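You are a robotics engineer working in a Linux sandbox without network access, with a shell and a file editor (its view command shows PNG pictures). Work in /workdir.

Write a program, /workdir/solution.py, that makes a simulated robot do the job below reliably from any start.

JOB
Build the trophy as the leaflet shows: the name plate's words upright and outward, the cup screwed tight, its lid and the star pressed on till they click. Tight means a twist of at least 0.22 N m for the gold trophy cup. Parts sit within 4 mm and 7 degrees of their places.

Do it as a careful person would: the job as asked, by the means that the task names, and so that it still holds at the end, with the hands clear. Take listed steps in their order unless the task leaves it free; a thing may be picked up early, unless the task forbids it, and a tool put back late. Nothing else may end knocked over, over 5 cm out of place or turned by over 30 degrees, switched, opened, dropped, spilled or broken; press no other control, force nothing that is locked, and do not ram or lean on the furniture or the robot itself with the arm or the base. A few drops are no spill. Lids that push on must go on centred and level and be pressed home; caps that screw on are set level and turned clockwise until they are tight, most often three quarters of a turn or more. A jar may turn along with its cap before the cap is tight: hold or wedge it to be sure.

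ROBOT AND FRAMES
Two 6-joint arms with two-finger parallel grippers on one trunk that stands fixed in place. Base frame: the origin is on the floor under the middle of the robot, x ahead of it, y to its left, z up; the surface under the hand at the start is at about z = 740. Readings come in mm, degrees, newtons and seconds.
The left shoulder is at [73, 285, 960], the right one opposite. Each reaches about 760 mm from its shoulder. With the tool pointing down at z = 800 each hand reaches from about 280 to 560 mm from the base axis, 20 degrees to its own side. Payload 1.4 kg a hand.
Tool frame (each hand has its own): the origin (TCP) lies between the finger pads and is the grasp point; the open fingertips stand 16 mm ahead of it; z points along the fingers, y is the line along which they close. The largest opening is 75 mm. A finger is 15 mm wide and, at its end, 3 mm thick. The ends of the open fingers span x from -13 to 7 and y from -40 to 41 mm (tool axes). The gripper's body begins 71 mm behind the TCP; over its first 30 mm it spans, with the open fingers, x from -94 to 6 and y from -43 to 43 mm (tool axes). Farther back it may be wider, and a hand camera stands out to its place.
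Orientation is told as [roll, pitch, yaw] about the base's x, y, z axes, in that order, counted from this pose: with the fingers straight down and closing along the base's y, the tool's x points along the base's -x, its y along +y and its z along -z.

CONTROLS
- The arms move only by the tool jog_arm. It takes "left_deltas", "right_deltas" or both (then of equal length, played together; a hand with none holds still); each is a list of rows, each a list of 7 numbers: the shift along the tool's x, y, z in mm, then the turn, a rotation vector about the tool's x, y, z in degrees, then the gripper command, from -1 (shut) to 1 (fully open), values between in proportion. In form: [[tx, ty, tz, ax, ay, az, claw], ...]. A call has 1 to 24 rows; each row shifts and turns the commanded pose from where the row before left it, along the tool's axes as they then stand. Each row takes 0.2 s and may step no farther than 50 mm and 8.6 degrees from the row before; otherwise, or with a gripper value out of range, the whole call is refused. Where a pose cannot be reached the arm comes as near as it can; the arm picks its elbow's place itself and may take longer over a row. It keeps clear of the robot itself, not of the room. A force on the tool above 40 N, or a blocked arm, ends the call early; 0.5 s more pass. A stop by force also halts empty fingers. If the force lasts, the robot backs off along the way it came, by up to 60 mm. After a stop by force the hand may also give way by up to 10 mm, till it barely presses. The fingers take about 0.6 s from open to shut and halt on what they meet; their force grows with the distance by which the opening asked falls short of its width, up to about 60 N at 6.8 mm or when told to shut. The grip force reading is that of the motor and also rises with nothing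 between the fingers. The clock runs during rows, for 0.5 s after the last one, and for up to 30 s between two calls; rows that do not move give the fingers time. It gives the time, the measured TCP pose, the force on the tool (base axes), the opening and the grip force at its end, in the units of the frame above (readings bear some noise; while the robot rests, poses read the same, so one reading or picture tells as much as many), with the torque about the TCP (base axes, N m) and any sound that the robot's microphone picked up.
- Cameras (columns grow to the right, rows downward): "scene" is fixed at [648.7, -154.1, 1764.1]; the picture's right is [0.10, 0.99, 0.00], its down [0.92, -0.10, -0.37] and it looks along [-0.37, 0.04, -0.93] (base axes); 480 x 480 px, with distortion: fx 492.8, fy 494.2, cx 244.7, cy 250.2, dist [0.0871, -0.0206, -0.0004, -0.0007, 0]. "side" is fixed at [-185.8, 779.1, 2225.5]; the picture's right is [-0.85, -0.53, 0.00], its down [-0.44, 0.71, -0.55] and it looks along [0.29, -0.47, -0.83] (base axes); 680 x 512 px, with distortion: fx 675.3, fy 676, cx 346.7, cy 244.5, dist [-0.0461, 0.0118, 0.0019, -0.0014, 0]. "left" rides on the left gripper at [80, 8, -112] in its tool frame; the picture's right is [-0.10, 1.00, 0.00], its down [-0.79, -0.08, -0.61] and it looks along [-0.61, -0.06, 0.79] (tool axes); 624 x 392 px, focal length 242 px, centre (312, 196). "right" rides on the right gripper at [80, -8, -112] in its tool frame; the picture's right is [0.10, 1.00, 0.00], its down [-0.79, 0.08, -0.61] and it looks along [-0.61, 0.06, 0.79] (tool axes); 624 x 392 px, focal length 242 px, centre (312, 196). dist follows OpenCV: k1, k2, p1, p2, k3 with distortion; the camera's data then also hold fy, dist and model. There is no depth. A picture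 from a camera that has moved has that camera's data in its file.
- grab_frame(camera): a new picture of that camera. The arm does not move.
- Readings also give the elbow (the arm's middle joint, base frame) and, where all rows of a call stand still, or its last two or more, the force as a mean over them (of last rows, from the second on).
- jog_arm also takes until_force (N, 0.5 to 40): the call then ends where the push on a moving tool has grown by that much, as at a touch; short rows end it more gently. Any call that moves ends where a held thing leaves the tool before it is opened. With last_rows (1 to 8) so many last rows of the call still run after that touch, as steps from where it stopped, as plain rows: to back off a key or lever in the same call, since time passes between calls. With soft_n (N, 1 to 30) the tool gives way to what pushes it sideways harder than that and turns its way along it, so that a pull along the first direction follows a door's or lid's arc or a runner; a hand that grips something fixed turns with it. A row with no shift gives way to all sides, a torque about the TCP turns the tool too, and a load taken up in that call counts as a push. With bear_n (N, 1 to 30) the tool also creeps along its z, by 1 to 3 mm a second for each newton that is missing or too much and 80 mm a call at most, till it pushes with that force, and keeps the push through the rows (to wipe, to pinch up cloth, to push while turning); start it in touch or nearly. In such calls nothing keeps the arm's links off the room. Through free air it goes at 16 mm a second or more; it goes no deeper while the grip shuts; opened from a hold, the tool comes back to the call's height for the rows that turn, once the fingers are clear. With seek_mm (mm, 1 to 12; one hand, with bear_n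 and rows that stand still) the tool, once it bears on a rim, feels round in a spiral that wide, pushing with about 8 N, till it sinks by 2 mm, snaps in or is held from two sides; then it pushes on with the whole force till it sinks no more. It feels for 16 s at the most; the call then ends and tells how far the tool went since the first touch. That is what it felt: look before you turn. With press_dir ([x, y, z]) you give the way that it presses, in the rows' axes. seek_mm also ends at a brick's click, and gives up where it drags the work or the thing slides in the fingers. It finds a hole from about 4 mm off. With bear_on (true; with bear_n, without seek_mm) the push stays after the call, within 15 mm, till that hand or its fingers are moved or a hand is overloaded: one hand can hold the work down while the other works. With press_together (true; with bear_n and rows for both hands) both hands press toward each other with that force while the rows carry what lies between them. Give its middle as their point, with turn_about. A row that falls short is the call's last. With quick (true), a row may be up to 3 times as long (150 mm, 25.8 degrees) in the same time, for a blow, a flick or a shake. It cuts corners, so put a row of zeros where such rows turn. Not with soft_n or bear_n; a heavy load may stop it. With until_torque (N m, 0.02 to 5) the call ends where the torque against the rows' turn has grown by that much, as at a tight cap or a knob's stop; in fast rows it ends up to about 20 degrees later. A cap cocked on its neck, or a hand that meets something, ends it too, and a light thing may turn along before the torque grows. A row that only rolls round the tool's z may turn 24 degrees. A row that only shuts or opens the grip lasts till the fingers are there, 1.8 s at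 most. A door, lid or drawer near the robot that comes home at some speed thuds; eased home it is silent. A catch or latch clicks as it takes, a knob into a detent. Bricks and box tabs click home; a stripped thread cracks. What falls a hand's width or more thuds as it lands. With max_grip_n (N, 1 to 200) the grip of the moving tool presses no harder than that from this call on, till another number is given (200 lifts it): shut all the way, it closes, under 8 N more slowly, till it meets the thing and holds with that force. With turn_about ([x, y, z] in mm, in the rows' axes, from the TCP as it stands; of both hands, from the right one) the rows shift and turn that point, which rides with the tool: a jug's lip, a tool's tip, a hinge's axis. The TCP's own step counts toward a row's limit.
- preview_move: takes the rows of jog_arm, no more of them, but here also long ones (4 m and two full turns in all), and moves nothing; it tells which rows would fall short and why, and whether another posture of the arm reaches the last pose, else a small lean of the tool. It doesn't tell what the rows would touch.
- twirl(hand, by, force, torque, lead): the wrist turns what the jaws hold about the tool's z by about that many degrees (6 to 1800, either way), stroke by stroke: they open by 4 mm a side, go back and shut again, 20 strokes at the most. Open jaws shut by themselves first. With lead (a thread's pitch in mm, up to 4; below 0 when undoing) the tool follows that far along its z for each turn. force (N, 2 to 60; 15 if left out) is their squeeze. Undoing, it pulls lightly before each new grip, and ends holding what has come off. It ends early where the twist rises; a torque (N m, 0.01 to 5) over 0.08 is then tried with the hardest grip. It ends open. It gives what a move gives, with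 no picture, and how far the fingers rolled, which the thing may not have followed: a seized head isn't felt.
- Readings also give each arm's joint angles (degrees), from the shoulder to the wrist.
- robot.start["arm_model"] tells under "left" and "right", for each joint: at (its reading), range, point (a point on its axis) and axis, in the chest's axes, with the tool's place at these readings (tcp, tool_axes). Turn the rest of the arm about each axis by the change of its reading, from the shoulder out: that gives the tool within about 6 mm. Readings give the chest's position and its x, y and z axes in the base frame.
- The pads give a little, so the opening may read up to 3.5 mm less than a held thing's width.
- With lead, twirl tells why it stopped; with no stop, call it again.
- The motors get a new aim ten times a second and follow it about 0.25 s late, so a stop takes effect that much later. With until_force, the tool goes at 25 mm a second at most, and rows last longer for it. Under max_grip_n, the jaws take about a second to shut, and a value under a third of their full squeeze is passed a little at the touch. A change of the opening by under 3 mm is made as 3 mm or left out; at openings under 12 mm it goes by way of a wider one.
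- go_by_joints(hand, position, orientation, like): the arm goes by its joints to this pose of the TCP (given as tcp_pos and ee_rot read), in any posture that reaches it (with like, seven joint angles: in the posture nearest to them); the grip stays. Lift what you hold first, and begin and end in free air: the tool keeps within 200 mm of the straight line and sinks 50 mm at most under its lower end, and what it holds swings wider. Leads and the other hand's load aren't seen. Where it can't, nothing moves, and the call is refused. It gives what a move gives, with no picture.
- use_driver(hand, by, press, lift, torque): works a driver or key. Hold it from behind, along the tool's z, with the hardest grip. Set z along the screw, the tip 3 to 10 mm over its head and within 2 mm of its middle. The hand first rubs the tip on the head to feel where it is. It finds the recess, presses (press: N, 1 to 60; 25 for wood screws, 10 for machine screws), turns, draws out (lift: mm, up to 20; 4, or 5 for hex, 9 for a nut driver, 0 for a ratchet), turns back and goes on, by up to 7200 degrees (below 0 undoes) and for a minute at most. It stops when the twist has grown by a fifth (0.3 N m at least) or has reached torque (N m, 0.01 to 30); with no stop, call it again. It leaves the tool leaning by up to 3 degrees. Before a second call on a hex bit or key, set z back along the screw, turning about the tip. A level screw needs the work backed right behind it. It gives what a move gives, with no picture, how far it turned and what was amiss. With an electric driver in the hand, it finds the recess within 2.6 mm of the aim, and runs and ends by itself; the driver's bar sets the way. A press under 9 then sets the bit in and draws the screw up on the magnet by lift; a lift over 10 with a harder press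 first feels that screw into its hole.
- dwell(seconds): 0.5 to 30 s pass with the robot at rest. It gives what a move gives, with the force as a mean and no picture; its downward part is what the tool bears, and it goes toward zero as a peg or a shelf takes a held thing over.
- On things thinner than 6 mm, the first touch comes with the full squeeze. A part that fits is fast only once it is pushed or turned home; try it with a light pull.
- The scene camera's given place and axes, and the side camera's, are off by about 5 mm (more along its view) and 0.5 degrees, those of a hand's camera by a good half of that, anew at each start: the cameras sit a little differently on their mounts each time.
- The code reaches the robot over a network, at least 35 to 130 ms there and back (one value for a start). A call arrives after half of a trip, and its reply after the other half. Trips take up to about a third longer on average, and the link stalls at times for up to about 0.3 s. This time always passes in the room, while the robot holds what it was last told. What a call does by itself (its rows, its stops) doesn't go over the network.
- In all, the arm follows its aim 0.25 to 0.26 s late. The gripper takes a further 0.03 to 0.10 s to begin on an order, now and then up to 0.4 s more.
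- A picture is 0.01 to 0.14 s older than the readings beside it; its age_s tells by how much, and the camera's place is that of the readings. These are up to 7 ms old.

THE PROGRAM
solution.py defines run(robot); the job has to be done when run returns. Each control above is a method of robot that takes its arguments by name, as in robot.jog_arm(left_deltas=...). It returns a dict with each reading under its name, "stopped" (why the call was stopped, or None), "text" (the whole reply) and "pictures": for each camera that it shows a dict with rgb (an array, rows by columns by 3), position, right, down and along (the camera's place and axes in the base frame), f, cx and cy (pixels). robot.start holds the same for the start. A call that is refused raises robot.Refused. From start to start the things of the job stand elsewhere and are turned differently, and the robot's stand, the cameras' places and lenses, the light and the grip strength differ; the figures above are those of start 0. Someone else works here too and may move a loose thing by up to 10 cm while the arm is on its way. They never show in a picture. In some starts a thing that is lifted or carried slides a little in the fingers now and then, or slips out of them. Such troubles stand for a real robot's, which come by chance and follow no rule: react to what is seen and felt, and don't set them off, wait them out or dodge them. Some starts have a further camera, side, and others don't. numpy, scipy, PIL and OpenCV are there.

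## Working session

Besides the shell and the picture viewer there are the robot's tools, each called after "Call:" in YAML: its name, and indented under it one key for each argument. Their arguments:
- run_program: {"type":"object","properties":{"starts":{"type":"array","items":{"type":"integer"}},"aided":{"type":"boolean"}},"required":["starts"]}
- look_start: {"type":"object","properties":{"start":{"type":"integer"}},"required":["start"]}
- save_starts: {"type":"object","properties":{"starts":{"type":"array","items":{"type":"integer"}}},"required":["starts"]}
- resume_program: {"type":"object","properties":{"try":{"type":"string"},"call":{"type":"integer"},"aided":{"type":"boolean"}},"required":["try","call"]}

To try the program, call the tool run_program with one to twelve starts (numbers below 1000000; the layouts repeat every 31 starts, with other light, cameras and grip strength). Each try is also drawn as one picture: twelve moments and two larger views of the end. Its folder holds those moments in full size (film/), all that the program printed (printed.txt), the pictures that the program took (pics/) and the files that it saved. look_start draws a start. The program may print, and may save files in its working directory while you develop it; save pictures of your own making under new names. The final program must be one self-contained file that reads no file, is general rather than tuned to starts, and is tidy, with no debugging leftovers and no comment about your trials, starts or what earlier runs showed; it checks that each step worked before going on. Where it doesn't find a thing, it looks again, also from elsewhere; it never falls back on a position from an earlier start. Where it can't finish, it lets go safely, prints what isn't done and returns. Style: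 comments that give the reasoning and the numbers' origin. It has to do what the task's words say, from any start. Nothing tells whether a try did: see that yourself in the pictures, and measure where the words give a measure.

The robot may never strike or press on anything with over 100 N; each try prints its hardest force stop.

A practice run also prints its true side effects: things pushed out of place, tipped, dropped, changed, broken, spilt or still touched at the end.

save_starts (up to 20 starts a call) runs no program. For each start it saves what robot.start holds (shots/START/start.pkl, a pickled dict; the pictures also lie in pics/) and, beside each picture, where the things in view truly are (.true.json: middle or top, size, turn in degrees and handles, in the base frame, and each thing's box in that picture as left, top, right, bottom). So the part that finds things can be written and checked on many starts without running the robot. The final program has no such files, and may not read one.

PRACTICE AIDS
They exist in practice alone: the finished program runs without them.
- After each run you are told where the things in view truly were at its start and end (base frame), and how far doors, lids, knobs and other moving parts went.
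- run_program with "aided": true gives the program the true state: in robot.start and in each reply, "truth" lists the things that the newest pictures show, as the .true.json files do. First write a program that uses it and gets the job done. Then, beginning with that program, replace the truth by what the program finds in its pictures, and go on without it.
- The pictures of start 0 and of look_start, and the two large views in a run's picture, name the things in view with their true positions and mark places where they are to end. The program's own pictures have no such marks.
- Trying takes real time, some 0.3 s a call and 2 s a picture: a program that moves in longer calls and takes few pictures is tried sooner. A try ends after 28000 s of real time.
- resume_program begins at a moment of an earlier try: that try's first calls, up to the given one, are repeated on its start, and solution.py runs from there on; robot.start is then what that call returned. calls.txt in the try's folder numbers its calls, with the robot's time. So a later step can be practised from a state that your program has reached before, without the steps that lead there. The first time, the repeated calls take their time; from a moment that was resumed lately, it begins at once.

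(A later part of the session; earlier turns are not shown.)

```bash
cd /workdir && cat src/f_arm.py src/g_room.py
```

```text
# ---------------------------------------------------------------------------------------------
# Moving one arm. Its joints are soft and stick, so moves are worked out joint by joint.
# ---------------------------------------------------------------------------------------------

class Trouble(Exception):
    """A step did not go as it should."""


class Link:
    """The robot and its newest readings."""

    def __init__(self, robot):
        self.robot, self.reply = robot, robot.start

    def call(self, control, **arguments):
        self.reply = getattr(self.robot, control)(**arguments)
        return self.reply


class Arm:
    # Measured per joint: the angle by which it stops short of its aim, the play of its gear
    # to either side, and its stiffness in N m per degree.
    DRAG = np.array([0.24, 0.4, 0.48, 0.5, 0.46, 0.39])
    DRAG_PER_MM = np.array([0, 0.001, 0, 0, 0, 0])      # the shoulder's grows with the reach
    PLAY = np.array([0.13, 0.02, 0, 0, 0.09, 0.05])
    STIFFNESS = np.array([1.4, 1.4, 1.4, 0.175, 0.175, 0.175])
    SCATTER = np.array([0.12, 0.2, 0.2, 0.17, 0.14, 0.14])     # degrees by which its stop varies

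    def __init__(self, link, name):
        self.link, self.name, self.side = link, name, 1 if name == 'left' else -1
        self.rig, self.table_hue = Rig(self.side), None
        self.held, self.hold = None, None       # the thing in the fingers and its pose in the tool frame
        self.pads = np.zeros(3)                 # the point of that thing between the pads, in its own frame
        self.claw, self.heard = 1.0, ''
        self.width = 0.0                        # the opening at which the jaws last came to a halt
        self.push = np.zeros(3)                 # force that the tool is to exert, in N
        self.bias, self.play = np.array([0, 0, 1.0, 0, 0, 0]), np.zeros(6)
        self.command = self.motors

    def read(self, key):
        return np.array(self.link.reply[f'{self.name}_{key}'], float)

    @property
    def motors(self):
        rotation = Rotation.from_euler('xyz', self.read('ee_rot'), degrees=True).as_rotvec(degrees=True)
        return solve_joints(self.side, shift(self.read('tcp_pos')) @ twist(rotation) @ DOWN)

    @property
    def q(self):
        return self.motors + self.play

    @property
    def pose(self):
        return self.rig.tool(self.q)

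    @property
    def opening(self):
        return float(self.read('opening'))

    @property
    def force(self):
        return np.array(self.link.reply.get(f'{self.name}_mean force', self.read('contact_force')), float)

    def resync(self):
        """Rows count from the commanded pose, which can't be read: this sets it to the present one."""
        self.command, self.push = self.motors, np.zeros(3)
        try:
            self.link.call('go_by_joints', hand=self.name, position=self.read('tcp_pos').tolist(),
                           orientation=self.read('ee_rot').tolist(), like=self.read('joint angles').tolist())
        except self.link.robot.Refused:
            pass

    def rows(self, commands):
        """The jog rows that lead through these joint commands, within a row's 50 mm and 8.6 degrees."""
        rows = []
        for a, b in zip([self.command, *commands], commands):
            step = inverse(chain(self.side, a)[0]) @ chain(self.side, b)[0]
            poses = chain(self.side, np.linspace(a, b, int(max(norm(place(step)) / 42, norm(rotvec(step)) / 7.5)) + 2))[0]
            steps = inverse(poses[:-1]) @ poses[1:]
            rows += np.c_[place(steps), rotvec(steps), np.full(len(steps), self.claw)].tolist()
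        return rows

    def send(self, commands, rest=1, **options):
        rows = self.rows(commands) + [[0, 0, 0, 0, 0, 0, self.claw]] * rest
        self.command = commands[-1] if len(commands) else self.command
        for first in range(0, len(rows), 24):
            before = self.motors
            reply = self.link.call('jog_arm', **{f'{self.name}_deltas': rows[first:first + 24]}, **options)
            self.play = np.clip(self.play - (self.motors - before), -self.PLAY, self.PLAY)
            self.heard += str(reply.get('heard') or '')
            short = [key for key in reply if key.startswith(self.name) and 'out of reach' in key]
            if reply['stopped'] or short:
                self.resync()
                raise Trouble(f'the {self.name} arm stopped: {reply["stopped"] or short[0]}')

    def jacobian(self, q, point=(0, 0, 0)):
        """Shift of a point of the tool frame (mm) and turn of the tool (degrees) for a degree of each joint."""
        tool, places, axes = chain(self.side, q + self.rig.errors[:6])
        return np.c_[np.radians(np.cross(axes, carry(tool, point) - places)), axes].T

    def follow(self, path, free=True, rest=1):
        """Leads the joints through these angles, each aimed past its goal by its drag.

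        In free air, part of what is left of the error goes into the tool's bias for the next moves.
        """
        start, last, motors = self.q, self.q, self.motors
        way, commands = np.zeros(6), []
        for q in path:
            moves = abs(q - last) > 0.1
            way, last = np.where(moves, np.sign(q - last), way), np.where(moves, q, last)
            J = self.jacobian(q)
            aim = last + (self.DRAG + self.DRAG_PER_MM * np.degrees(norm(J[:2, 0])) + self.PLAY) * way
            # A force is made by aiming each joint off by its share of the torque, so the tool stays put.
            trim = np.degrees(J[:3].T) / 1000 @ self.push / self.STIFFNESS
            trim += np.linalg.solve(J.T @ J + 0.1 * np.eye(6), J.T @ self.bias)
            commands.append(np.where(way, aim, motors) + trim)
        self.send(commands, rest)
        if free:
            self.bias += 0.25 * J @ (np.clip(last - self.q, -0.8, 0.8) * (abs(self.q - start) > 0.2))

    def swing(self, corners, pace):
        """Goes through the joint angles in corners, starting and ending gently; pace in mm a row."""
        corners = np.vstack([self.q, corners])
        tools = chain(self.side, corners)[0]
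        lengths = np.maximum(norm(np.diff(place(tools), axis=0), axis=1), 5 * abs(np.diff(corners, axis=0)).max(1))
        along = np.r_[0, np.cumsum(lengths + 1e-3)]
        stations = along[-1] * (1 - np.cos(np.linspace(0, np.pi, int(1.5 * along[-1] / pace) + 3)[1:])) / 2
        self.follow(np.array([np.interp(stations, along, column) for column in corners.T]).T)

    def line(self, *goals, pace=15, free=True):
        """Moves the tool straight to a goal pose; of several, at once to the first and then on through the rest."""
        corners, poses = goals if len(goals) > 1 else [self.pose, *goals], []
        for a, b in zip(corners, corners[1:]):
            count = int(max(norm(place(b) - place(a)), 2 * norm(rotvec(b @ inverse(a)))) / pace) + 1
            poses += [between(a, b, k / count) for k in range(1, count + 1)]
        path = self.rig.joints(np.array([*goals[:-1][:1], *poses]))
        if leeway(path).min() < -1:
            raise Trouble(f'the {self.name} arm cannot reach that far')
        self.follow(path, free)

    def toward(self, goal):
        """Moves the tool straight toward a pose, as far as the arm reaches."""
        poses = np.array([between(self.pose, goal, part) for part in np.linspace(0.1, 1, 10)])
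        reached = np.cumprod(leeway(self.rig.joints(poses)) > min(leeway(self.q) - 0.5, 1)).sum()
        if reached:
            self.line(poses[reached - 1])

    def nudge(self, goal, point=None, pace=3, free=True, weights=(1, 1, 1, 0.6, 0.6, 0.3)):
        """A small move that brings a point of the tool frame where the goal pose puts it.

        Each joint that moves adds its scatter, so the set of joints is taken that promises the
        least error; weights count it in mm and degrees. Tells whether any move was worth making.
        """
        pose, point = self.pose, np.zeros(3) if point is None else point
        wanted = np.r_[carry(goal, point) - carry(pose, point), rotvec(goal @ inverse(pose))] * weights
        J = self.jacobian(self.q, point) * np.array(weights)[:, None]
        # Elbow and wrist stop less surely as the arm straightens.
        scatter = self.SCATTER * (1 + np.array([0, 0, 1, 1, 0, 0]) * (max(80 - self.q[2], 0) / 30) ** 2)
        options = []
        for used in itertools.product((0, 1), repeat=6):
            step = np.linalg.lstsq(J * used, wanted, rcond=None)[0]
            if (abs(step) > 0.11).sum() == sum(used) and leeway(self.q + step) > min(0, leeway(self.q)) - 0.5:
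                options.append((norm(J @ step - wanted) ** 2 + norm(J * used * scatter) ** 2, step))
        step = min(options, key=lambda option: option[0])[1]
        if abs(step).max() < 0.1:
            return False
        self.follow(np.linspace(self.q, self.q + step, int(norm(wanted[:3]) / pace) + 2)[1:], free)
        return True

    def settle(self, goal, point=None, tries=3, **options):
        """Gets as near to the goal pose as the joints' friction allows."""
        if norm(place(goal) - place(self.pose)) > 12 or norm(rotvec(goal @ inverse(self.pose))) > 4:
            self.line(goal)
        for _ in range(tries):
            if not self.nudge(goal, point, **options):
                break

    def press(self, newtons):
        """Bears down with that force, where the tool is."""
        self.push = -newtons * Z
        self.follow([self.q], free=False, rest=3)

    def open(self, width):
        self.claw = float(np.clip(width / 37.5 - 1, -1, 1))
        self.held = self.hold = None
        self.send([], 2)

    def shut(self, newtons):
        self.claw = -1.0
        self.send([], 3, max_grip_n=newtons)
        self.width = self.opening
        return self.width

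    def look(self):
        """A picture from the hand's camera, posed in the base frame, with the hand's own cover marked."""
        view = View(self.link.robot.grab_frame(camera=self.name)['pictures'][self.name], self.table_hue)
        view.reading, view.pose = self.q, self.rig.camera(self.q)
        return self.covered(view)

    def covered(self, view):
        view.cover = (fingers(self.opening, 1) + PALM).moved(view.pose @ inverse(self.rig.mount))
        view.paint(view.cover, view.labels, colour=UNSEEN)
        return view


# ---------------------------------------------------------------------------------------------
# Free space, and ways through it.
# ---------------------------------------------------------------------------------------------

SHELF = np.array([158.0, 0, 865])                # the upper front edge of the robot's own shelf, from its pictures


def hand_spheres(side, opening):
    """Centres (tool frame) and radii of spheres that wrap the fingers, body, wrist and camera."""
    half = np.array(Finger(FINGER).corners)
    half = np.vstack([*half, *(half[:-1] + half[1:]) / 2]) + [0, opening / 2, 0]
    spheres = [(*p, 0) for p in np.vstack([half, half * [1, -1, 1]])]
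    spheres += [(x, y, -80, 26) for x in (-72, -40, -10) for y in (-36, 0, 36)]
    spheres += [(-44, 0, -125, 36), (-44, 0, -165, 36), (80, 8 * side, -112, 24), (35, 0, -118, 14)]
    return np.array(spheres, float)


def cylinder_gap(points, x, y, radius, top):
    out, up = np.hypot(points[..., 0] - x, points[..., 1] - y) - radius, points[..., 2] - top
    return np.hypot(np.maximum(out, 0), np.maximum(up, 0)) + np.minimum(np.maximum(out, up), 0)


def facing(side, point, tilt, yaw=0.0):
    """A tool pose at the point: leaning away from the arm by tilt, then turned about the vertical."""
    return shift(point) @ turn(Z, heading(point - shoulder(side)) + yaw) @ turn(Y, -np.asarray(tilt)) @ DOWN


def polar(side, bearing, radius, z):
    return carry(turn(Z, bearing), radius * X) + shoulder(side) * [1, 1, 0] + z * Z


class Room:
    """Where the table lies, and what stands on or behind it."""

    CELL, CORNER, CELLS = 10.0, np.array([0.0, -900.0]), (110, 180)     # a grid over the arms' reach

    def __init__(self, arms):
        self.arms, self.posts = arms, {}        # posts: name -> [(x, y, radius, top)]
        self.centres = np.moveaxis(np.indices(self.CELLS), 0, -1) * self.CELL + self.CORNER
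        self.walls = self.boards = np.full(self.CELLS, 999.0)
        self.table = np.zeros(self.CELLS)

    def lookup(self, grid, points):
        cells = np.clip((points[..., :2] - self.CORNER) / self.CELL + 0.5, 0, np.array(self.CELLS) - 1).astype(int)
        return grid[cells[..., 0], cells[..., 1]]

    def chart(self, views):
        """Table top is what shows green in at least two pictures; what rises behind it is in the way."""
        points, votes = np.dstack([self.centres, np.full(self.CELLS, TABLE)]), np.zeros(self.CELLS)
        for view in views:
            uv = view.pixels(points)
            green = cv2.erode((view.labels == GREEN).astype(np.uint8), np.ones((3, 3)))
            votes += cv2.remap(green, uv.astype(np.float32), None, cv2.INTER_NEAREST) * view.shows(uv)
        disc = cv2.getStructuringElement(cv2.MORPH_ELLIPSE, (13, 13))       # fills in the parts' footprints
        table = cv2.morphologyEx((votes >= 2).astype(np.uint8), cv2.MORPH_OPEN, np.ones((3, 3)))
        patches = cv2.connectedComponents(cv2.morphologyEx(table, cv2.MORPH_CLOSE, disc))[1]
        table = (patches == np.bincount(patches[patches > 0]).argmax()).astype(np.uint8)
        behind = (table == 0) & np.any([self.lookup(cv2.erode(table, np.ones((5, 5))), u * self.centres)
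                                        for u in np.linspace(0.2, 1, 30)], axis=0)
        within = cv2.fillConvexPoly(np.zeros_like(table), cv2.convexHull(cv2.findNonZero(table)), 1)
        within = cv2.erode(within, np.ones((5, 5))) > 0

        def distance(blocked):
            inner, outer = (cv2.distanceTransform(m.astype(np.uint8), cv2.DIST_L2, 5) for m in (blocked, ~blocked))
            return self.CELL * np.minimum(outer - inner, 99)

        self.walls, self.boards, self.table = distance(behind & ~within), distance(behind & within), distance(table == 0)

    def gap(self, points, skip=()):
        """Distance of points from the walls, the leaflet and all things but those in skip."""
        height = points[..., 2] - TABLE
        # The leaflet stands on the table, 265 mm high, and leans back by a third of that.
        gap = np.minimum(self.lookup(self.walls, points),
                         np.maximum(self.lookup(self.boards, points) + 0.3 * height, height - 275))
        for name, posts in self.posts.items():
            for post in posts if name not in skip else ():
                gap = np.minimum(gap, cylinder_gap(points, *post))
        return gap

    def body(self, arm, q, opening, load=None):
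        """Spheres (centres for each posture, radii) of an arm with its hand and load."""
        spheres = hand_spheres(arm.side, opening)
        if load is not None:
            spheres = np.vstack([spheres, np.c_[load, np.zeros(len(load))]])
        tool, places, _ = chain(arm.side, q + arm.rig.errors[:6])
        hand = spheres[:, :3] @ np.swapaxes(tool[..., :3, :3], -1, -2) + place(tool)[..., None, :]
        links = [places[..., k, :] * (1 - u) + places[..., k + 1, :] * u for k in (1, 2) for u in (0.25, 0.5, 0.75, 1)]
        centres = np.concatenate([hand, np.stack(links, -2)], -2) + arm.rig.errors[6:9]
        return centres, np.r_[spheres[:, 3], [40] * len(links)]

    def clearance(self, arm, q, opening, load=None, skip=(), floor=True):
        """The least gap round the arm for each posture in q. Without floor, fingers and load may touch the table."""
        q = np.nan_to_num(q)
        centres, radii = self.body(arm, q, opening, load)
        gap = np.minimum(self.gap(centres, skip), np.where(floor | (radii > 0), centres[..., 2] - TABLE, 999))
        # The robot's shelf and shoulders, both where they are and where its controller keeps off them.
        drawn = (chain(arm.side, q)[0] @ inverse(arm.rig.tool(q)))[..., None, :3, :]
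        for points in (centres, (drawn[..., :3] @ centres[..., None])[..., 0] + drawn[..., 3]):
            own = np.maximum(points[..., 0] - SHELF[0], points[..., 2] - SHELF[2])
            for side in (1, -1):
                own = np.minimum(own, cylinder_gap(points, *shoulder(side)[:2], 60, 1000))
            gap[..., :-8] = np.minimum(gap, own)[..., :-8]
        other = next(a for a in self.arms if a is not arm)
        theirs, their_radii = self.body(other, other.q, other.opening)
        for centre, radius in zip(theirs[-21::2], their_radii[-21::2]) if 'other arm' not in skip else ():
            gap = np.minimum(gap, norm(centres - centre, axis=-1) - radius - 25)
        return (gap - radii).min(-1)

    def route(self, arm, goal, load=None):
        """Joint-space corners of the shortest of some ways to the goal that keeps 25 mm clear."""
        start, side = arm.q, arm.side
        stations = [(radius, z, tilt) for z, tilt in ((880, 0), (880, 30), (960, 10), (1020, 20), (1100, 35), (1180, 50))
                    for radius in (260, 340, 420, 500)]
        bends = arm.rig.joints(np.array([facing(side, polar(side, 0, r, z), tilt) for r, z, tilt in stations]))
        ways = [[goal]]
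        for bend in bends[leeway(bends) > 3]:
            a, m, b = (np.r_[q[0], bend[1:4], q[4:]] for q in (start, (start + goal) / 2, goal))
            level = [np.r_[q[0], bend[1:]] for q in (start, goal)]
            ways += [[a, goal], [m, goal], [b, goal], [a, b, goal], [*level, goal]]

        def dense(way):
            corners = np.vstack([start, way])
            return np.vstack([np.linspace(p, q, int(abs(q - p).max() / 2.5) + 2) for p, q in zip(corners, corners[1:])])

        best = (-np.inf, None)
        for way in sorted(ways, key=lambda way: norm(np.diff([start, *way], axis=0) * [2, 1, 1, 0.6, 0.6, 0.3], axis=1).sum()):
            path = dense(way)
            gaps = self.clearance(arm, path, arm.opening, load)
            travelled = np.r_[0, np.cumsum(norm(np.diff(place(chain(side, path)[0]), axis=0), axis=1))]
            # Near its ends a way can't be asked to keep much clearer than the ends themselves.
            needed = np.minimum(25, np.minimum(gaps[0] + 0.15 * travelled, gaps[-1] + 0.15 * (travelled[-1] - travelled)) - 4)
            best = max(best, ((gaps - needed).min(), way), key=lambda option: option[0])
            if best[0] >= 0:
                break
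        if best[0] < -15:
            raise Trouble(f'there is no clear way for the {arm.name} arm')
        return best[1]
```

```bash
cd /workdir && cat src/h_bench.py
```

```text
# ---------------------------------------------------------------------------------------------
# The bench: what is known of the things on it, and how to look at them.
# ---------------------------------------------------------------------------------------------

# Each part's pose in the finished trophy, from the leaflet and the parts' heights.
SEATS = {'plate': shift(0, -46.6, 5), 'drum': shift(0, 0, 30), 'dish': shift(0, 0, 48), 'column': shift(0, 0, 52),
         'top': shift(0, 0, 116), 'stem': shift(0, 0, 132), 'cup': shift(0, 0, 160), 'lid': shift(0, 0, 212),
         'star': shift(0, 0, 234)}

# Viewpoints for measuring an arm: bearing from the line to the parts, radius, height, tilt, swing, roll.
# They stay above the rod (z = 909) and bring every joint into play.
SURVEY = [(0, 250, 1000, 0, 0, 0), (22, 360, 965, 5, 0, -10), (28, 300, 970, 0, 0, -60), (15, 340, 980, 15, -30, -25),
          (0, 420, 965, 22, 0, 0), (-15, 340, 980, 15, 30, 25), (-25, 330, 970, 0, 0, 60), (-20, 370, 965, 5, 0, 10),
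          (-8, 400, 965, 12, -15, 80), (8, 400, 965, 12, 15, -80), (0, 330, 1060, 20, 0, 0)]
# Viewpoints for finding things again: a few first, then more.
OVERVIEWS = [[(0, 300, 980, 5, 0, 0), (20, 380, 965, 15, 0, 0), (-20, 380, 965, 15, 0, 0)],
             [(45, 280, 980, 0, 0, 0), (0, 200, 1000, -10, 0, 0), (-45, 280, 980, 0, 0, 0), (0, 460, 965, 30, 0, 0)]]
# Viewpoints that show a trophy's foot from both sides.
FOOT_VIEWS = [(38, 250, 990, 0, 0, 25), (0, 190, 1040, 0, 0, 0), (-38, 250, 990, 0, 0, -25)]


class Bench:
    def __init__(self, robot):
        self.link = Link(robot)
        self.arms = [Arm(self.link, 'left'), Arm(self.link, 'right')]
        self.room = Room(self.arms)
        self.lost_at = 400 * X                  # where a thing last left the fingers unbidden
        self.poses, self.built = {}, {}         # poses of the loose things, and of the parts on the base in its frame
        self.clicked = set()                    # the parts that were heard to click home

    def model(self, name):
        if name == 'base':
            return sum((MODELS[part].moved(seat) for part, seat in self.built.items()), MODELS['base'])
        return MODELS[name]

    def top(self, name):
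        return carry(self.poses[name], self.model(name).points)[:, 2].max()

    def note(self, name, pose):
        """Records where a thing now stands (None: nowhere), for finding it and for keeping clear of it."""
        posts = self.room.posts
        for key in (name, 'rod') if name == 'base' else (name,):
            self.poses.pop(key, None)
            posts.pop(key, None)
        if pose is None:
            return
        self.poses[name] = pose
        if name == 'base':
            stack = max([0] + [seat[2, 3] + MODELS[part].points[:, 2].max() for part, seat in self.built.items()])
            posts[name] = [(*carry(pose, [x, y, 0])[:2], 34, TABLE + 41) for x in (-22, 22) for y in (-25, 22)]
            posts['rod'] = [(*pose[:2, 3], 10, TABLE + ROD_TIP), (*pose[:2, 3], 29, TABLE + stack)]
        elif name in ('stand', 'plate'):
            length, radius = (58, 24) if name == 'stand' else (24, 10)
            posts[name] = [(*carry(pose, MODELS[name].middle + x * X)[:2], radius, self.top(name))
                           for x in np.linspace(-length, length, 5)]
        else:
            middle = carry(pose, MODELS[name].middle)[:2]
            posts[name] = [(*middle, norm(carry(pose, MODELS[name].points)[:, :2] - middle, axis=1).max(), self.top(name))]

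    def load(self, arm):
        """Some points on the held thing, in the tool frame."""
        if arm.held:
            points = self.model(arm.held).points
            return carry(arm.hold, points[::len(points) // 60 + 1])

    def travel(self, arm, goal):
        q = arm.rig.joints(goal)
        if leeway(q) < 0:
            raise Trouble(f'the {arm.name} arm cannot reach that far')
        arm.swing(self.room.route(arm, q, self.load(arm)), 22 if arm.held else 36)

    def park(self, arm):
        """Takes an arm high and to its own side, out of the other's way."""
        home = facing(arm.side, polar(arm.side, 22 * arm.side, 270, 1070), 25)
        if norm(place(arm.pose) - place(home)) > 25:
            self.travel(arm, home)

    def use(self, arm):
        for other in self.arms:
            if other is not arm:
                self.park(other)

    def tour(self, arm, target, viewpoints):
        """Pictures of the table round the target from the viewpoints, raised where they aren't free."""
        for bearing, radius, z, tilt, swing, roll in viewpoints:
            for higher in range(0, 150, 25):
                point = polar(arm.side, heading(target - shoulder(arm.side)) + bearing, radius - higher / 2, z + higher)
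                goal = facing(arm.side, point, tilt + higher / 10) @ turn(X, -swing) @ turn(Z, -roll)
                q = arm.rig.joints(goal)
                if leeway(q) > 2 and self.room.clearance(arm, q, arm.opening, self.load(arm)) > 20:
                    try:
                        self.travel(arm, goal)
                    except Trouble as trouble:
                        print(f'A viewpoint is left out: {trouble}.')
                    else:
                        yield self.observe(arm)
                    break

    def survey(self):
        """Finds the kit, and measures both arms against it."""
        for arm in self.arms:
            arm.resync()
            arm.open(75)
        # Until the things are known, nothing may sweep lower than the rod's tip.
        self.room.posts['unknown'] = [(450, 0, 600, TABLE + ROD_TIP)]
        for arm in self.arms:
            self.park(arm)
        scene = View(self.link.robot.grab_frame(camera='scene')['pictures']['scene'])
        marks = scene.on_level(small_blobs(scene), TABLE + 12)
        marks = marks[(marks[:, 0] > 180) & (norm(marks[:, :2], axis=1) < 850)]
        if len(marks) < 3:
            raise Trouble('the parts are not in view')
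        surveys = {}
        for arm in self.arms:
            views = surveys[arm.rig] = list(self.tour(arm, np.median(marks, 0), SURVEY))
            self.park(arm)
            arm.table_hue = np.median([view.table_hue for view in views], 0)
            arm.rig.measure_mount(views[::2])
            for view in views:
                arm.covered(view)
            align_roughly(arm.rig, views, marks)
        views = [view.posed(rig.camera(view.reading)) for rig in surveys for view in surveys[rig]]
        poses = identify({name: sum((sightings(view, name, MODELS[name]) for view in views), []) for name in KIT})
        calibrate(surveys, poses)
        self.room.chart([scene] + [view.posed(rig.camera(view.reading)) for rig in surveys for view in surveys[rig]])
        del self.room.posts['unknown']
        self.enter(poses)
        if len(poses) < len(KIT):
            self.take_stock()

    def enter(self, poses):
        for name, pose in poses.items():
            if name == 'rack':
                self.note('plate', pose @ PLATE_IN_STAND)
            self.note('stand' if name == 'rack' else name, pose)

    def lookouts(self, doubtful):
        """Tours that may show the things in the list, which shrinks meanwhile: (arm, target, viewpoints)."""
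        for viewpoints, rank in ((OVERVIEWS[0], 0), (OVERVIEWS[0], 1), (OVERVIEWS[1], 0), (OVERVIEWS[1], 1)):
            done = []
            for name in list(doubtful):
                target = place(self.poses[name]) if name in self.poses else self.lost_at
                arm = sorted(self.arms, key=lambda arm: norm(target - shoulder(arm.side)) + 400 * bool(arm.held))[rank]
                bearing = heading(target - shoulder(arm.side))
                if name in doubtful and not any(other is arm and abs(bearing - earlier) < 25 for other, earlier in done):
                    done.append((arm, bearing))
                    yield arm, target, viewpoints

    def take_stock(self):
        """Looks round, from more and more places, till every loose thing is accounted for."""
        settled = [*self.built, *(arm.held for arm in self.arms)]
        doubtful = [name for name in ('base', *SEATS, 'stand') if name not in settled]
        seen, views = {}, []
        # A thing that has been moved may be anywhere within 100 mm of where it was.
        self.room.posts['unknown'] = [(x, y, radius + 100, top) for name in (*doubtful, 'rod')
                                      for x, y, radius, top in self.room.posts.get(name, ())]
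        try:
            for arm, target, viewpoints in self.lookouts(doubtful):
                self.use(arm)
                for view in self.tour(arm, target, viewpoints):
                    views.append(view)
                    doubtful[:] = [name for name in doubtful if not self.confirm(view, name)]
                    if not doubtful:
                        return
                racked = {'stand', 'plate'} <= set(doubtful) and ('plate' in self.poses) == ('stand' in self.poses)
                sought = [name for name in doubtful if not (racked and name in ('stand', 'plate'))] + ['rack'] * racked
                for name, view in itertools.product(sought, views):
                    if (name, view) not in seen:
                        seen[name, view] = sightings(view, name, self.model(name))
                found = identify({name: sum((seen[name, view] for view in views), []) for name in sought},
                                 [carry(T, MODELS[name].middle)[:2] for name, T in self.poses.items() if name not in doubtful])
                print('    stock', doubtful, {n: place(T) for n, T in found.items()})  #DBG
                self.enter(found)
                found = [*found, *['stand', 'plate'] * ('rack' in found)]
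                doubtful[:] = [name for name in doubtful if name not in found]
        finally:
            del self.room.posts['unknown']
        if set(doubtful) - {'stand'}:
            raise Trouble(f'not to be found: {", ".join(doubtful)}')

    def confirm(self, view, name):
        """Whether a picture shows a thing where it was noted or, if it is astray, on its seat in the trophy."""
        if name in self.poses:
            return self.sight(view, name) is not None
        due = next(part for part in SEATS if part not in self.built)
        if name != due or 'base' not in self.poses or not self.seated(view, name, self.seat(name)):
            return False
        if name in ('lid', 'star') and name not in self.clicked:
            self.note(name, self.poses['base'] @ self.seat(name))
        else:
            self.build(name, self.seat(name))
        return True

    @staticmethod
    def seat(name):
        """Where a part comes to rest when it is put on; the cup then stands on its thread."""
        return shift(THREAD * (name == 'cup') * Z) @ SEATS[name]

    def build(self, name, seat):
        self.built[name] = seat
        self.note('base', self.poses['base'])

    def seated(self, view, name, seat):
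        """Whether a picture shows the part on that seat, within the 4 mm that are allowed."""
        model, whole = MODELS[name], copy.copy(view)
        whole.cover = view.cover + model.moved(self.poses['base'] @ seat)
        base = self.sight(whole, 'base')
        base = self.poses['base'] if base is None else base
        trophy = self.model('base')
        fit = view.fit(model, base @ seat, (0.7, 0.7, 4, 0.5, 0.5, 0.5), 6, trophy.moved(base))
        # Edges that the trophy has without the part prove nothing: the lid's rim looks like the cup's.
        anyway = view.pixels(carry(base, view.contour(trophy, base, view.cover)[:, :3]))
        weights = fit.weights * (cdist(fit.pixels, anyway).min(1, initial=99) > 3)
        support = (weights @ fit.agreement + 10 * fit.support) / (weights.sum() + 10)
        print('    seated', name, round(fit.support, 2), round(support, 2), round(weights.sum()), round(merit(view, model, fit), 2), place(inverse(base @ seat) @ fit.pose))  #DBG
        return support > 0.5 and merit(view, model, fit) > 0.2 and abs(place(inverse(base @ seat) @ fit.pose)[2] - 1) < 4

    def observe(self, arm, doubt=0):
        """Takes a picture, and measures in it how the held thing sits in the fingers."""
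        view = arm.look()
        if arm.held:
            model, own = self.model(arm.held), view.posed(arm.rig.mount)
            # The jaws centre a thing, but it may slide along the pads and swivel between them.
            turns = {'base': (0.2, 0.4, 0.2), 'plate': (0.2, 0.4, 0.2), 'star': (3, 2, 3)}.get(arm.held, (0.2, 2, 0.2))
            fits = []
            for degrees in (0, 7, -7, 15, -15, 24, -24, 34, -34, 45, -45):
                if not fits or abs(degrees) <= doubt or max(fit.support for fit in fits) < 0.55 and arm.held != 'base':
                    guess = about(carry(arm.hold, arm.pads), turn(Y, degrees)) @ arm.hold
                    fits.append(own.fit(model, guess, (2, 1.5, 1.5, *turns), 8))
            fit = max(fits, key=lambda fit: merit(own, model, fit))
            if len(fits) > 1: print('    fits', [(round(float(merit(own, model, f)), 2), round(rotvec(f.pose @ inverse(arm.hold))[1])) for f in fits])  #DBG
            print('    hold', arm.held, round(fit.support, 2), round(merit(own, model, fit), 2), place(fit.pose) - place(arm.hold), rotvec(fit.pose @ inverse(arm.hold)), arm.opening)  #DBG
            if fit.support < (0.25 if arm.held == 'base' else 0.4):
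                raise Trouble(f'the {arm.held} is not in the fingers as it should be')
            arm.hold = fit.pose
            held = model.moved(view.pose @ inverse(arm.rig.mount) @ arm.hold)
            view.cover += held
            view.paint(held, view.labels, colour=UNSEEN)
        return view

    def sight(self, view, name):
        """The pose that a picture gives a thing near its noted place, or None if it isn't there."""
        model, guess, company = self.model(name), self.poses[name], (name,)
        if name == 'plate' and guess[2, 2] > 0.9:
            model, company = MODELS['rack'].moved(inverse(PLATE_IN_STAND)), ('plate', 'stand')
        others = sum((self.model(other).moved(T) for other, T in self.poses.items()
                      if other not in company and norm(place(T) - place(guess)) < 170), Model())
        spin = 0.02 if name in ROUND and abs(guess[2, 2]) > 0.99 else 8
        for reach in (12, 30):
            fit = view.fit(model, guess, (10, 10, 1.5, 0.15, 0.15, spin), reach, others)
            print('    sight', name, round(fit.support, 2), round(merit(view, model, fit), 2), place(fit.pose) - place(guess), rotvec(fit.pose @ inverse(guess)))  #DBG
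            if merit(view, model, fit) > 0.5 and norm(place(fit.pose) - place(guess)) < 22:
                self.note(name, at([*fit.pose[:2, 3], guess[2, 3]], turn(Z, rotvec(fit.pose @ inverse(guess))[2]) @ guess))
                return fit.pose
        return None

    def read_heading(self, arm):
        """Finds afresh which way the trophy faces. Only its foot tells: the rest looks alike from all sides."""
        foot = MODELS['base'] + MODELS['plate'].moved(SEATS['plate'])
        stack = Model(*self.model('base').pieces[len(foot.pieces):])
        headings, evidence = np.arange(0, 360, 0.5), []
        self.use(arm)
        for view in self.tour(arm, place(self.poses['base']), FOOT_VIEWS):
            if (base := self.sight(view, 'base')) is not None:
                fits = [view.fit(foot, base @ turn(Z, a), (1.5, 1.5, 1.5, 0.15, 0.15, 8), 0, stack.moved(base))
                        for a in range(0, 360, 10)]
                # By chance, marble and shadows bear out about 0.3 of the edges.
                evidence.append(np.max([max(fit.weights @ (fit.agreement - 0.3), 0) *
                                        np.exp(-(wrap(headings - heading(fit.pose[:3, 0])) / 4) ** 2) for fit in fits], 0))
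                print('    foot', [(round(float(headings[k])), round(evidence[-1][k])) for k in range(720) if evidence[-1][k] > max(1, evidence[-1][k - 1], evidence[-1][(k + 1) % 720])])  #DBG
        if len(evidence) < 2:
            raise Trouble('the base is not where it was')
        self.note('base', shift(place(self.poses['base'])) @ turn(Z, headings[np.sum(evidence, 0).argmax()]))
        print('  heading', wrap(heading(self.poses['base'][:3, 0]))); tr(self, 'base')  #DBG

    def locate(self, arm, name):
        """A thing's pose, from a fresh picture."""
        pose = self.sight(self.observe(arm), name)
        if pose is None:
            raise Trouble(f'the {name} is not where it was')
        return pose
```

```bash
cd /workdir && cat src/i_hands.py
```

```text
# ---------------------------------------------------------------------------------------------
# Fetching things and setting them down.
# ---------------------------------------------------------------------------------------------

# Where the pads meet a part: the height on its axis, how far ahead of the TCP, the part's width
# there, the squeeze in N, the least height of the fingertips, and the tool's turns about the axis
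# and leans from it. The plate's leans are those that keep the hand off the rod behind its holder.
ANY_WAY = np.arange(0, 360, 15)
Grip = namedtuple('Grip', 'height ahead width squeeze floor spins leans aside', defaults=(ANY_WAY, np.arange(0, 360, 5), 0))
GRIPS = {'base': [Grip(125, 0, 6, 60, 60)],
         'plate': [Grip(33, 9, 62, 25, 27, [90], np.arange(40, 120, 5)),
                   Grip(33, 9, 2, 30, 27, [0, 180], np.r_[-50:-10:5, 60])],
         'drum': [Grip(9, 9, 55.7, 40, 1)],
         'dish': [Grip(4, 10, 53.6, 40, -1.5)],
         'column': [Grip(60, 0, 39.1, 30, 20)],
         'top': [Grip(10, 9, 47.7, 40, 1)],
         'stem': [Grip(26, 4, 24, 40, 6)],
         'cup': [Grip(54, 2, 55.2, 40, 20)],
         'lid': [Grip(26, 8, 15.8, 40, 19)],
         'star': [Grip(35.9, 9, 36.1, 25, 0, [90, 270])]}
FINGERTIP = np.array([[x, 0, FINGER[-1][0], 1] for x in FINGER[-1][1:3]])
BASE_WEIGHT = 8.0                               # N, as the arm felt it

# A way to move a thing: the arm, its grip, the tool's pose in the thing's frame, and where to.
Plan = namedtuple('Plan', 'cost arm grip tool target')


def fingertip_height(tools):
    return (tools[..., 2, :] @ FINGERTIP.T).min(-1)


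def backed(tools, top):
    """The tool poses drawn back along their own axes, till the fingertips are 22 mm over that height."""
    length = np.clip((top + 22 - fingertip_height(tools)) / np.maximum(-tools[..., 2, 2], 0.1), 35, 110)
    return tools @ shift(-length[..., None] * Z)


def tools_for(grip, pose):
    """Tool poses for this grip on a thing: the jaws close level, and the fingers point downward."""
    pad = shift(0.45 * grip.ahead - 4 + grip.aside, 0, grip.ahead)      # from the finger's slanting middle line
    tools = pose @ shift(0, 0, grip.height) @ turn(Z, grip.spins)[:, None] @ turn(Y, -grip.leans) @ DOWN @ inverse(pad)
    tools = tools[(abs(tools[..., 2, 1]) < 0.06) & (tools[..., 2, 2] < -0.45)]
    floor = pose[2, 3] + grip.floor if pose[2, 2] > 0.9 else TABLE - 1.5
    return shift(np.maximum(floor - fingertip_height(tools), 0)[:, None] * Z) @ tools


def all_ways(spots, rest=np.eye(4)):
    """Poses on these spots, in every heading."""
    return (shift(spots)[:, None] @ turn(Z, ANY_WAY) @ rest).reshape(-1, 4, 4)


class Handler(Bench):
    def strain(self, arm, stages, opening, skip):
        """How awkward it is to lead the tool through these stages (each an array of poses); inf if it can't."""
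        q = arm.rig.joints(np.array(stages))
        spare = leeway(q).min(0)
        cost = np.full(len(spare), np.inf)
        q, spare, able = q[:, spare > 1.5], spare[spare > 1.5], spare > 1.5
        if able.any():
            gap = self.room.clearance(arm, q, opening, skip=(*skip, 'other arm'), floor=False).min(0)
            cost[able] = (np.maximum(14 - spare, 0) / 5) ** 2 + ((q[0, :, 4] - 90) / 30) ** 2 + (q[0, :, 5] / 80) ** 2 + \
                np.where(gap > 1, (np.maximum(15 - gap, 0) / 7) ** 2, np.inf)
            # The robot's shelf shouldn't come between the camera and what the fingers hold.
            eye, aim = (place(np.array(stages)[:, able] @ T) for T in (arm.rig.mount, shift(25 * Z)))
            share = np.clip((eye - SHELF)[..., 2] / np.maximum(eye - aim, 1)[..., 2], 0, 1)
            cost[able] += (np.maximum(SHELF[0] + 20 - (eye[..., 0] + share * (aim - eye)[..., 0]).min(0), 0) / 8) ** 2
        return cost

    def grasps(self, name, own, arms, grips):
        """For each arm and grip: the tool's poses in the thing's frame, and how awkward each is to take."""
        for arm, grip in itertools.product(arms, grips):
            if arm.held == name and abs(arm.opening - grip.width) < 10:
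                yield arm, grip, inverse(arm.hold)[None], np.zeros(1)
            elif name in self.poses and not arm.held and len(tools := tools_for(grip, self.poses[name])):
                stages = [tools, backed(tools, self.top(name)), shift(20 * Z) @ tools]
                taking = self.strain(arm, stages, min(grip.width + 24, 75), own)
                yield arm, grip, inverse(self.poses[name]) @ tools[taking < np.inf], taking[taking < np.inf]

    def plan(self, name, targets, prices=0.0, rises=(0, 30), skip=(), lean=60, arms=None, grips=None):
        """The easiest way to take a thing and bring it to one of the target poses, each with its price.

        rises: the heights over a target through which it has to pass. lean: the most that the tool
        may lean from the vertical there. Returns None if there is no way.
        """
        best = Plan(np.inf, *[None] * 4)
        own = (name, 'rod') if name == 'base' else (name, 'stand') if name == 'plate' else (name,)
        for arm, grip, tools, taking in self.grasps(name, own, arms or self.arms, grips or GRIPS[name]):
            leans = np.degrees(np.arccos(np.clip(-targets[:, 2, :3] @ tools[:, :3, 2].T, -1, 1)))
            # A first sieve: the wrist can't be farther from the shoulder than the arm is long.
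            spans = cdist(place(inverse(targets) @ shift(shoulder(arm.side))), place(tools @ shift(-44, 0, -240)))
            least = np.where((leans <= lean + 1) & (spans < 545), np.reshape(prices, (-1, 1)) + taking + (leans / 25) ** 2, np.inf)
            order = np.argsort(least, axis=None)
            for first in range(0, min(len(order), 40000), 500):
                m, n = np.unravel_index(order[first:first + 500], least.shape)
                if least[m[0], n[0]] >= best.cost:
                    break
                ends = targets[m] @ tools[n]
                stages = [shift(rise * Z) @ ends for rise in rises] + [shift(rises[0] * Z) @ ends @ shift(-50 * Z)]
                cost = least[m, n] + self.strain(arm, stages, min(grip.width + 24, 75), (*own, *skip))
                k = cost.argmin()
                if cost[k] < best.cost:
                    best = Plan(cost[k], arm, grip, tools[n[k]], targets[m[k]])
        return best if best.arm else None

    def close_on(self, arm, name, grip, goal, top):
        """Goes in from the backed-off pose and shuts the jaws on the thing."""
        arm.settle(backed(goal, top), tries=1)
        # The last mm go straight down: fingertips that meet the table stay where they meet it.
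        near = shift(8 * Z) @ goal @ shift(-5 * Z)
        arm.line(near)
        arm.settle(near, tries=2)
        arm.line(near, shift(5 * Z) @ goal, goal, pace=3, free=False)
        if norm(place(arm.pose) - place(goal)) > 2.5:
            arm.nudge(goal, free=False)
        width = arm.shut(grip.squeeze)
        print('    shut', name, width, place(arm.pose) - place(goal), rotvec(arm.pose @ inverse(goal)))  #DBG
        # The pads give by up to 3.5 mm.
        if not max(grip.width - 4.5, 0.5) < width < grip.width + 2.5:
            self.let_go(arm, top)
            raise Trouble(f'the fingers did not close on the {name} as they should')

    def fetch(self, name, plan):
        """Looks at the thing from close by, takes it, and lifts it clear."""
        arm = plan.arm
        self.use(arm)
        if arm.held == name:
            return
        arm.open(plan.grip.width + 24)
        self.travel(arm, backed(self.poses[name] @ plan.tool, self.top(name)))
        pose = self.locate(arm, name)
        self.close_on(arm, name, plan.grip, pose @ plan.tool, self.top(name))
        hold = inverse(arm.pose) @ pose
        arm.held, arm.hold = name, shift(-carry(hold, plan.grip.height * Z)[1] * Y) @ hold
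        arm.pads = plan.grip.height * Z
        self.note(name, None)
        self.lost_at = place(pose)
        arm.push = BASE_WEIGHT * Z * (name == 'base')
        arm.line(shift(20 * Z) @ arm.pose, pace=6)
        self.observe(arm)

    def let_go(self, arm, top):
        """Opens the fingers and draws them back till they are over that height."""
        arm.open(arm.opening + 20)
        arm.toward(backed(arm.pose, top))

    def set_down(self, arm, target):
        name = arm.held
        self.travel(arm, shift(25 * Z) @ target @ inverse(arm.hold))
        self.observe(arm)
        goal = target @ inverse(arm.hold)
        arm.settle(shift(8 * Z) @ goal, tries=1)
        arm.line(shift(-2 * Z) @ goal, pace=3, free=False)
        if arm.push.any():
            arm.press(0)
        self.note(name, target)
        self.let_go(arm, self.top(name))
        self.locate(arm, name)

    def free_spots(self, name, radius):
        """Places on the table with room for a thing of that radius, and the room to spare at each."""
        spots = np.dstack([self.room.centres, np.full(Room.CELLS, TABLE)])[::2, ::2].reshape(-1, 3)
        skip = (name, 'rod') if name == 'base' else (name,)
        spare = np.minimum(self.room.gap(spots, skip), 3 * (self.room.lookup(self.room.table, spots) - radius) + radius) - radius
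        return spots[spare > 15], spare[spare > 15]

    def put_away(self, arm):
        """Sets the held thing down on the nearest free spot."""
        name = arm.held
        spots, spare = self.free_spots(name, 66 if name == 'base' else 32)
        prices = norm((spots - place(arm.pose))[:, :2], axis=1) / 50 + (np.maximum(60 - spare, 0) / 20) ** 2
        self.move(name, all_ways(spots, resting(name)), np.repeat(prices, len(ANY_WAY)))

    def move(self, name, targets, prices=0.0):
        plan = self.plan(name, targets, prices)
        if plan is None:
            raise Trouble(f'there is no way to move the {name}')
        print('  move', name, plan.arm.name, round(plan.cost, 1), place(plan.target), heading(plan.target[:3, 0]), angle(plan.tool[:3, 2], -Z))  #DBG
        self.fetch(name, plan)
        self.set_down(plan.arm, plan.target)

    def retreat(self, arm):
        """Takes a hand up out of harm's way, with what it still holds."""
        arm.resync()
        if arm.held and abs(arm.opening - arm.width) > min(0.5 * arm.width, 5):
            self.lost_at = place(arm.pose)
            arm.open(75)
        if arm.held == 'base':
            arm.push = BASE_WEIGHT * Z
            return self.put_away(arm)
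        if not arm.held and arm.claw < 1:
            self.let_go(arm, TABLE)
        lowest = carry(arm.pose, self.load(arm))[:, 2].min() if arm.held else fingertip_height(arm.pose)
        over = self.top('base') if norm((place(arm.pose) - place(self.poses.get('base', DOWN)))[:2]) < 60 else TABLE + ROD_TIP
        if lowest < over + 20:
            arm.toward(shift((over + 25 - lowest) * Z) @ arm.pose)
        if not arm.held:
            arm.open(75)

    def recover(self):
        """After a mishap: finds out afresh where everything is."""
        for arm in self.arms:
            self.retreat(arm)
        self.take_stock()
```

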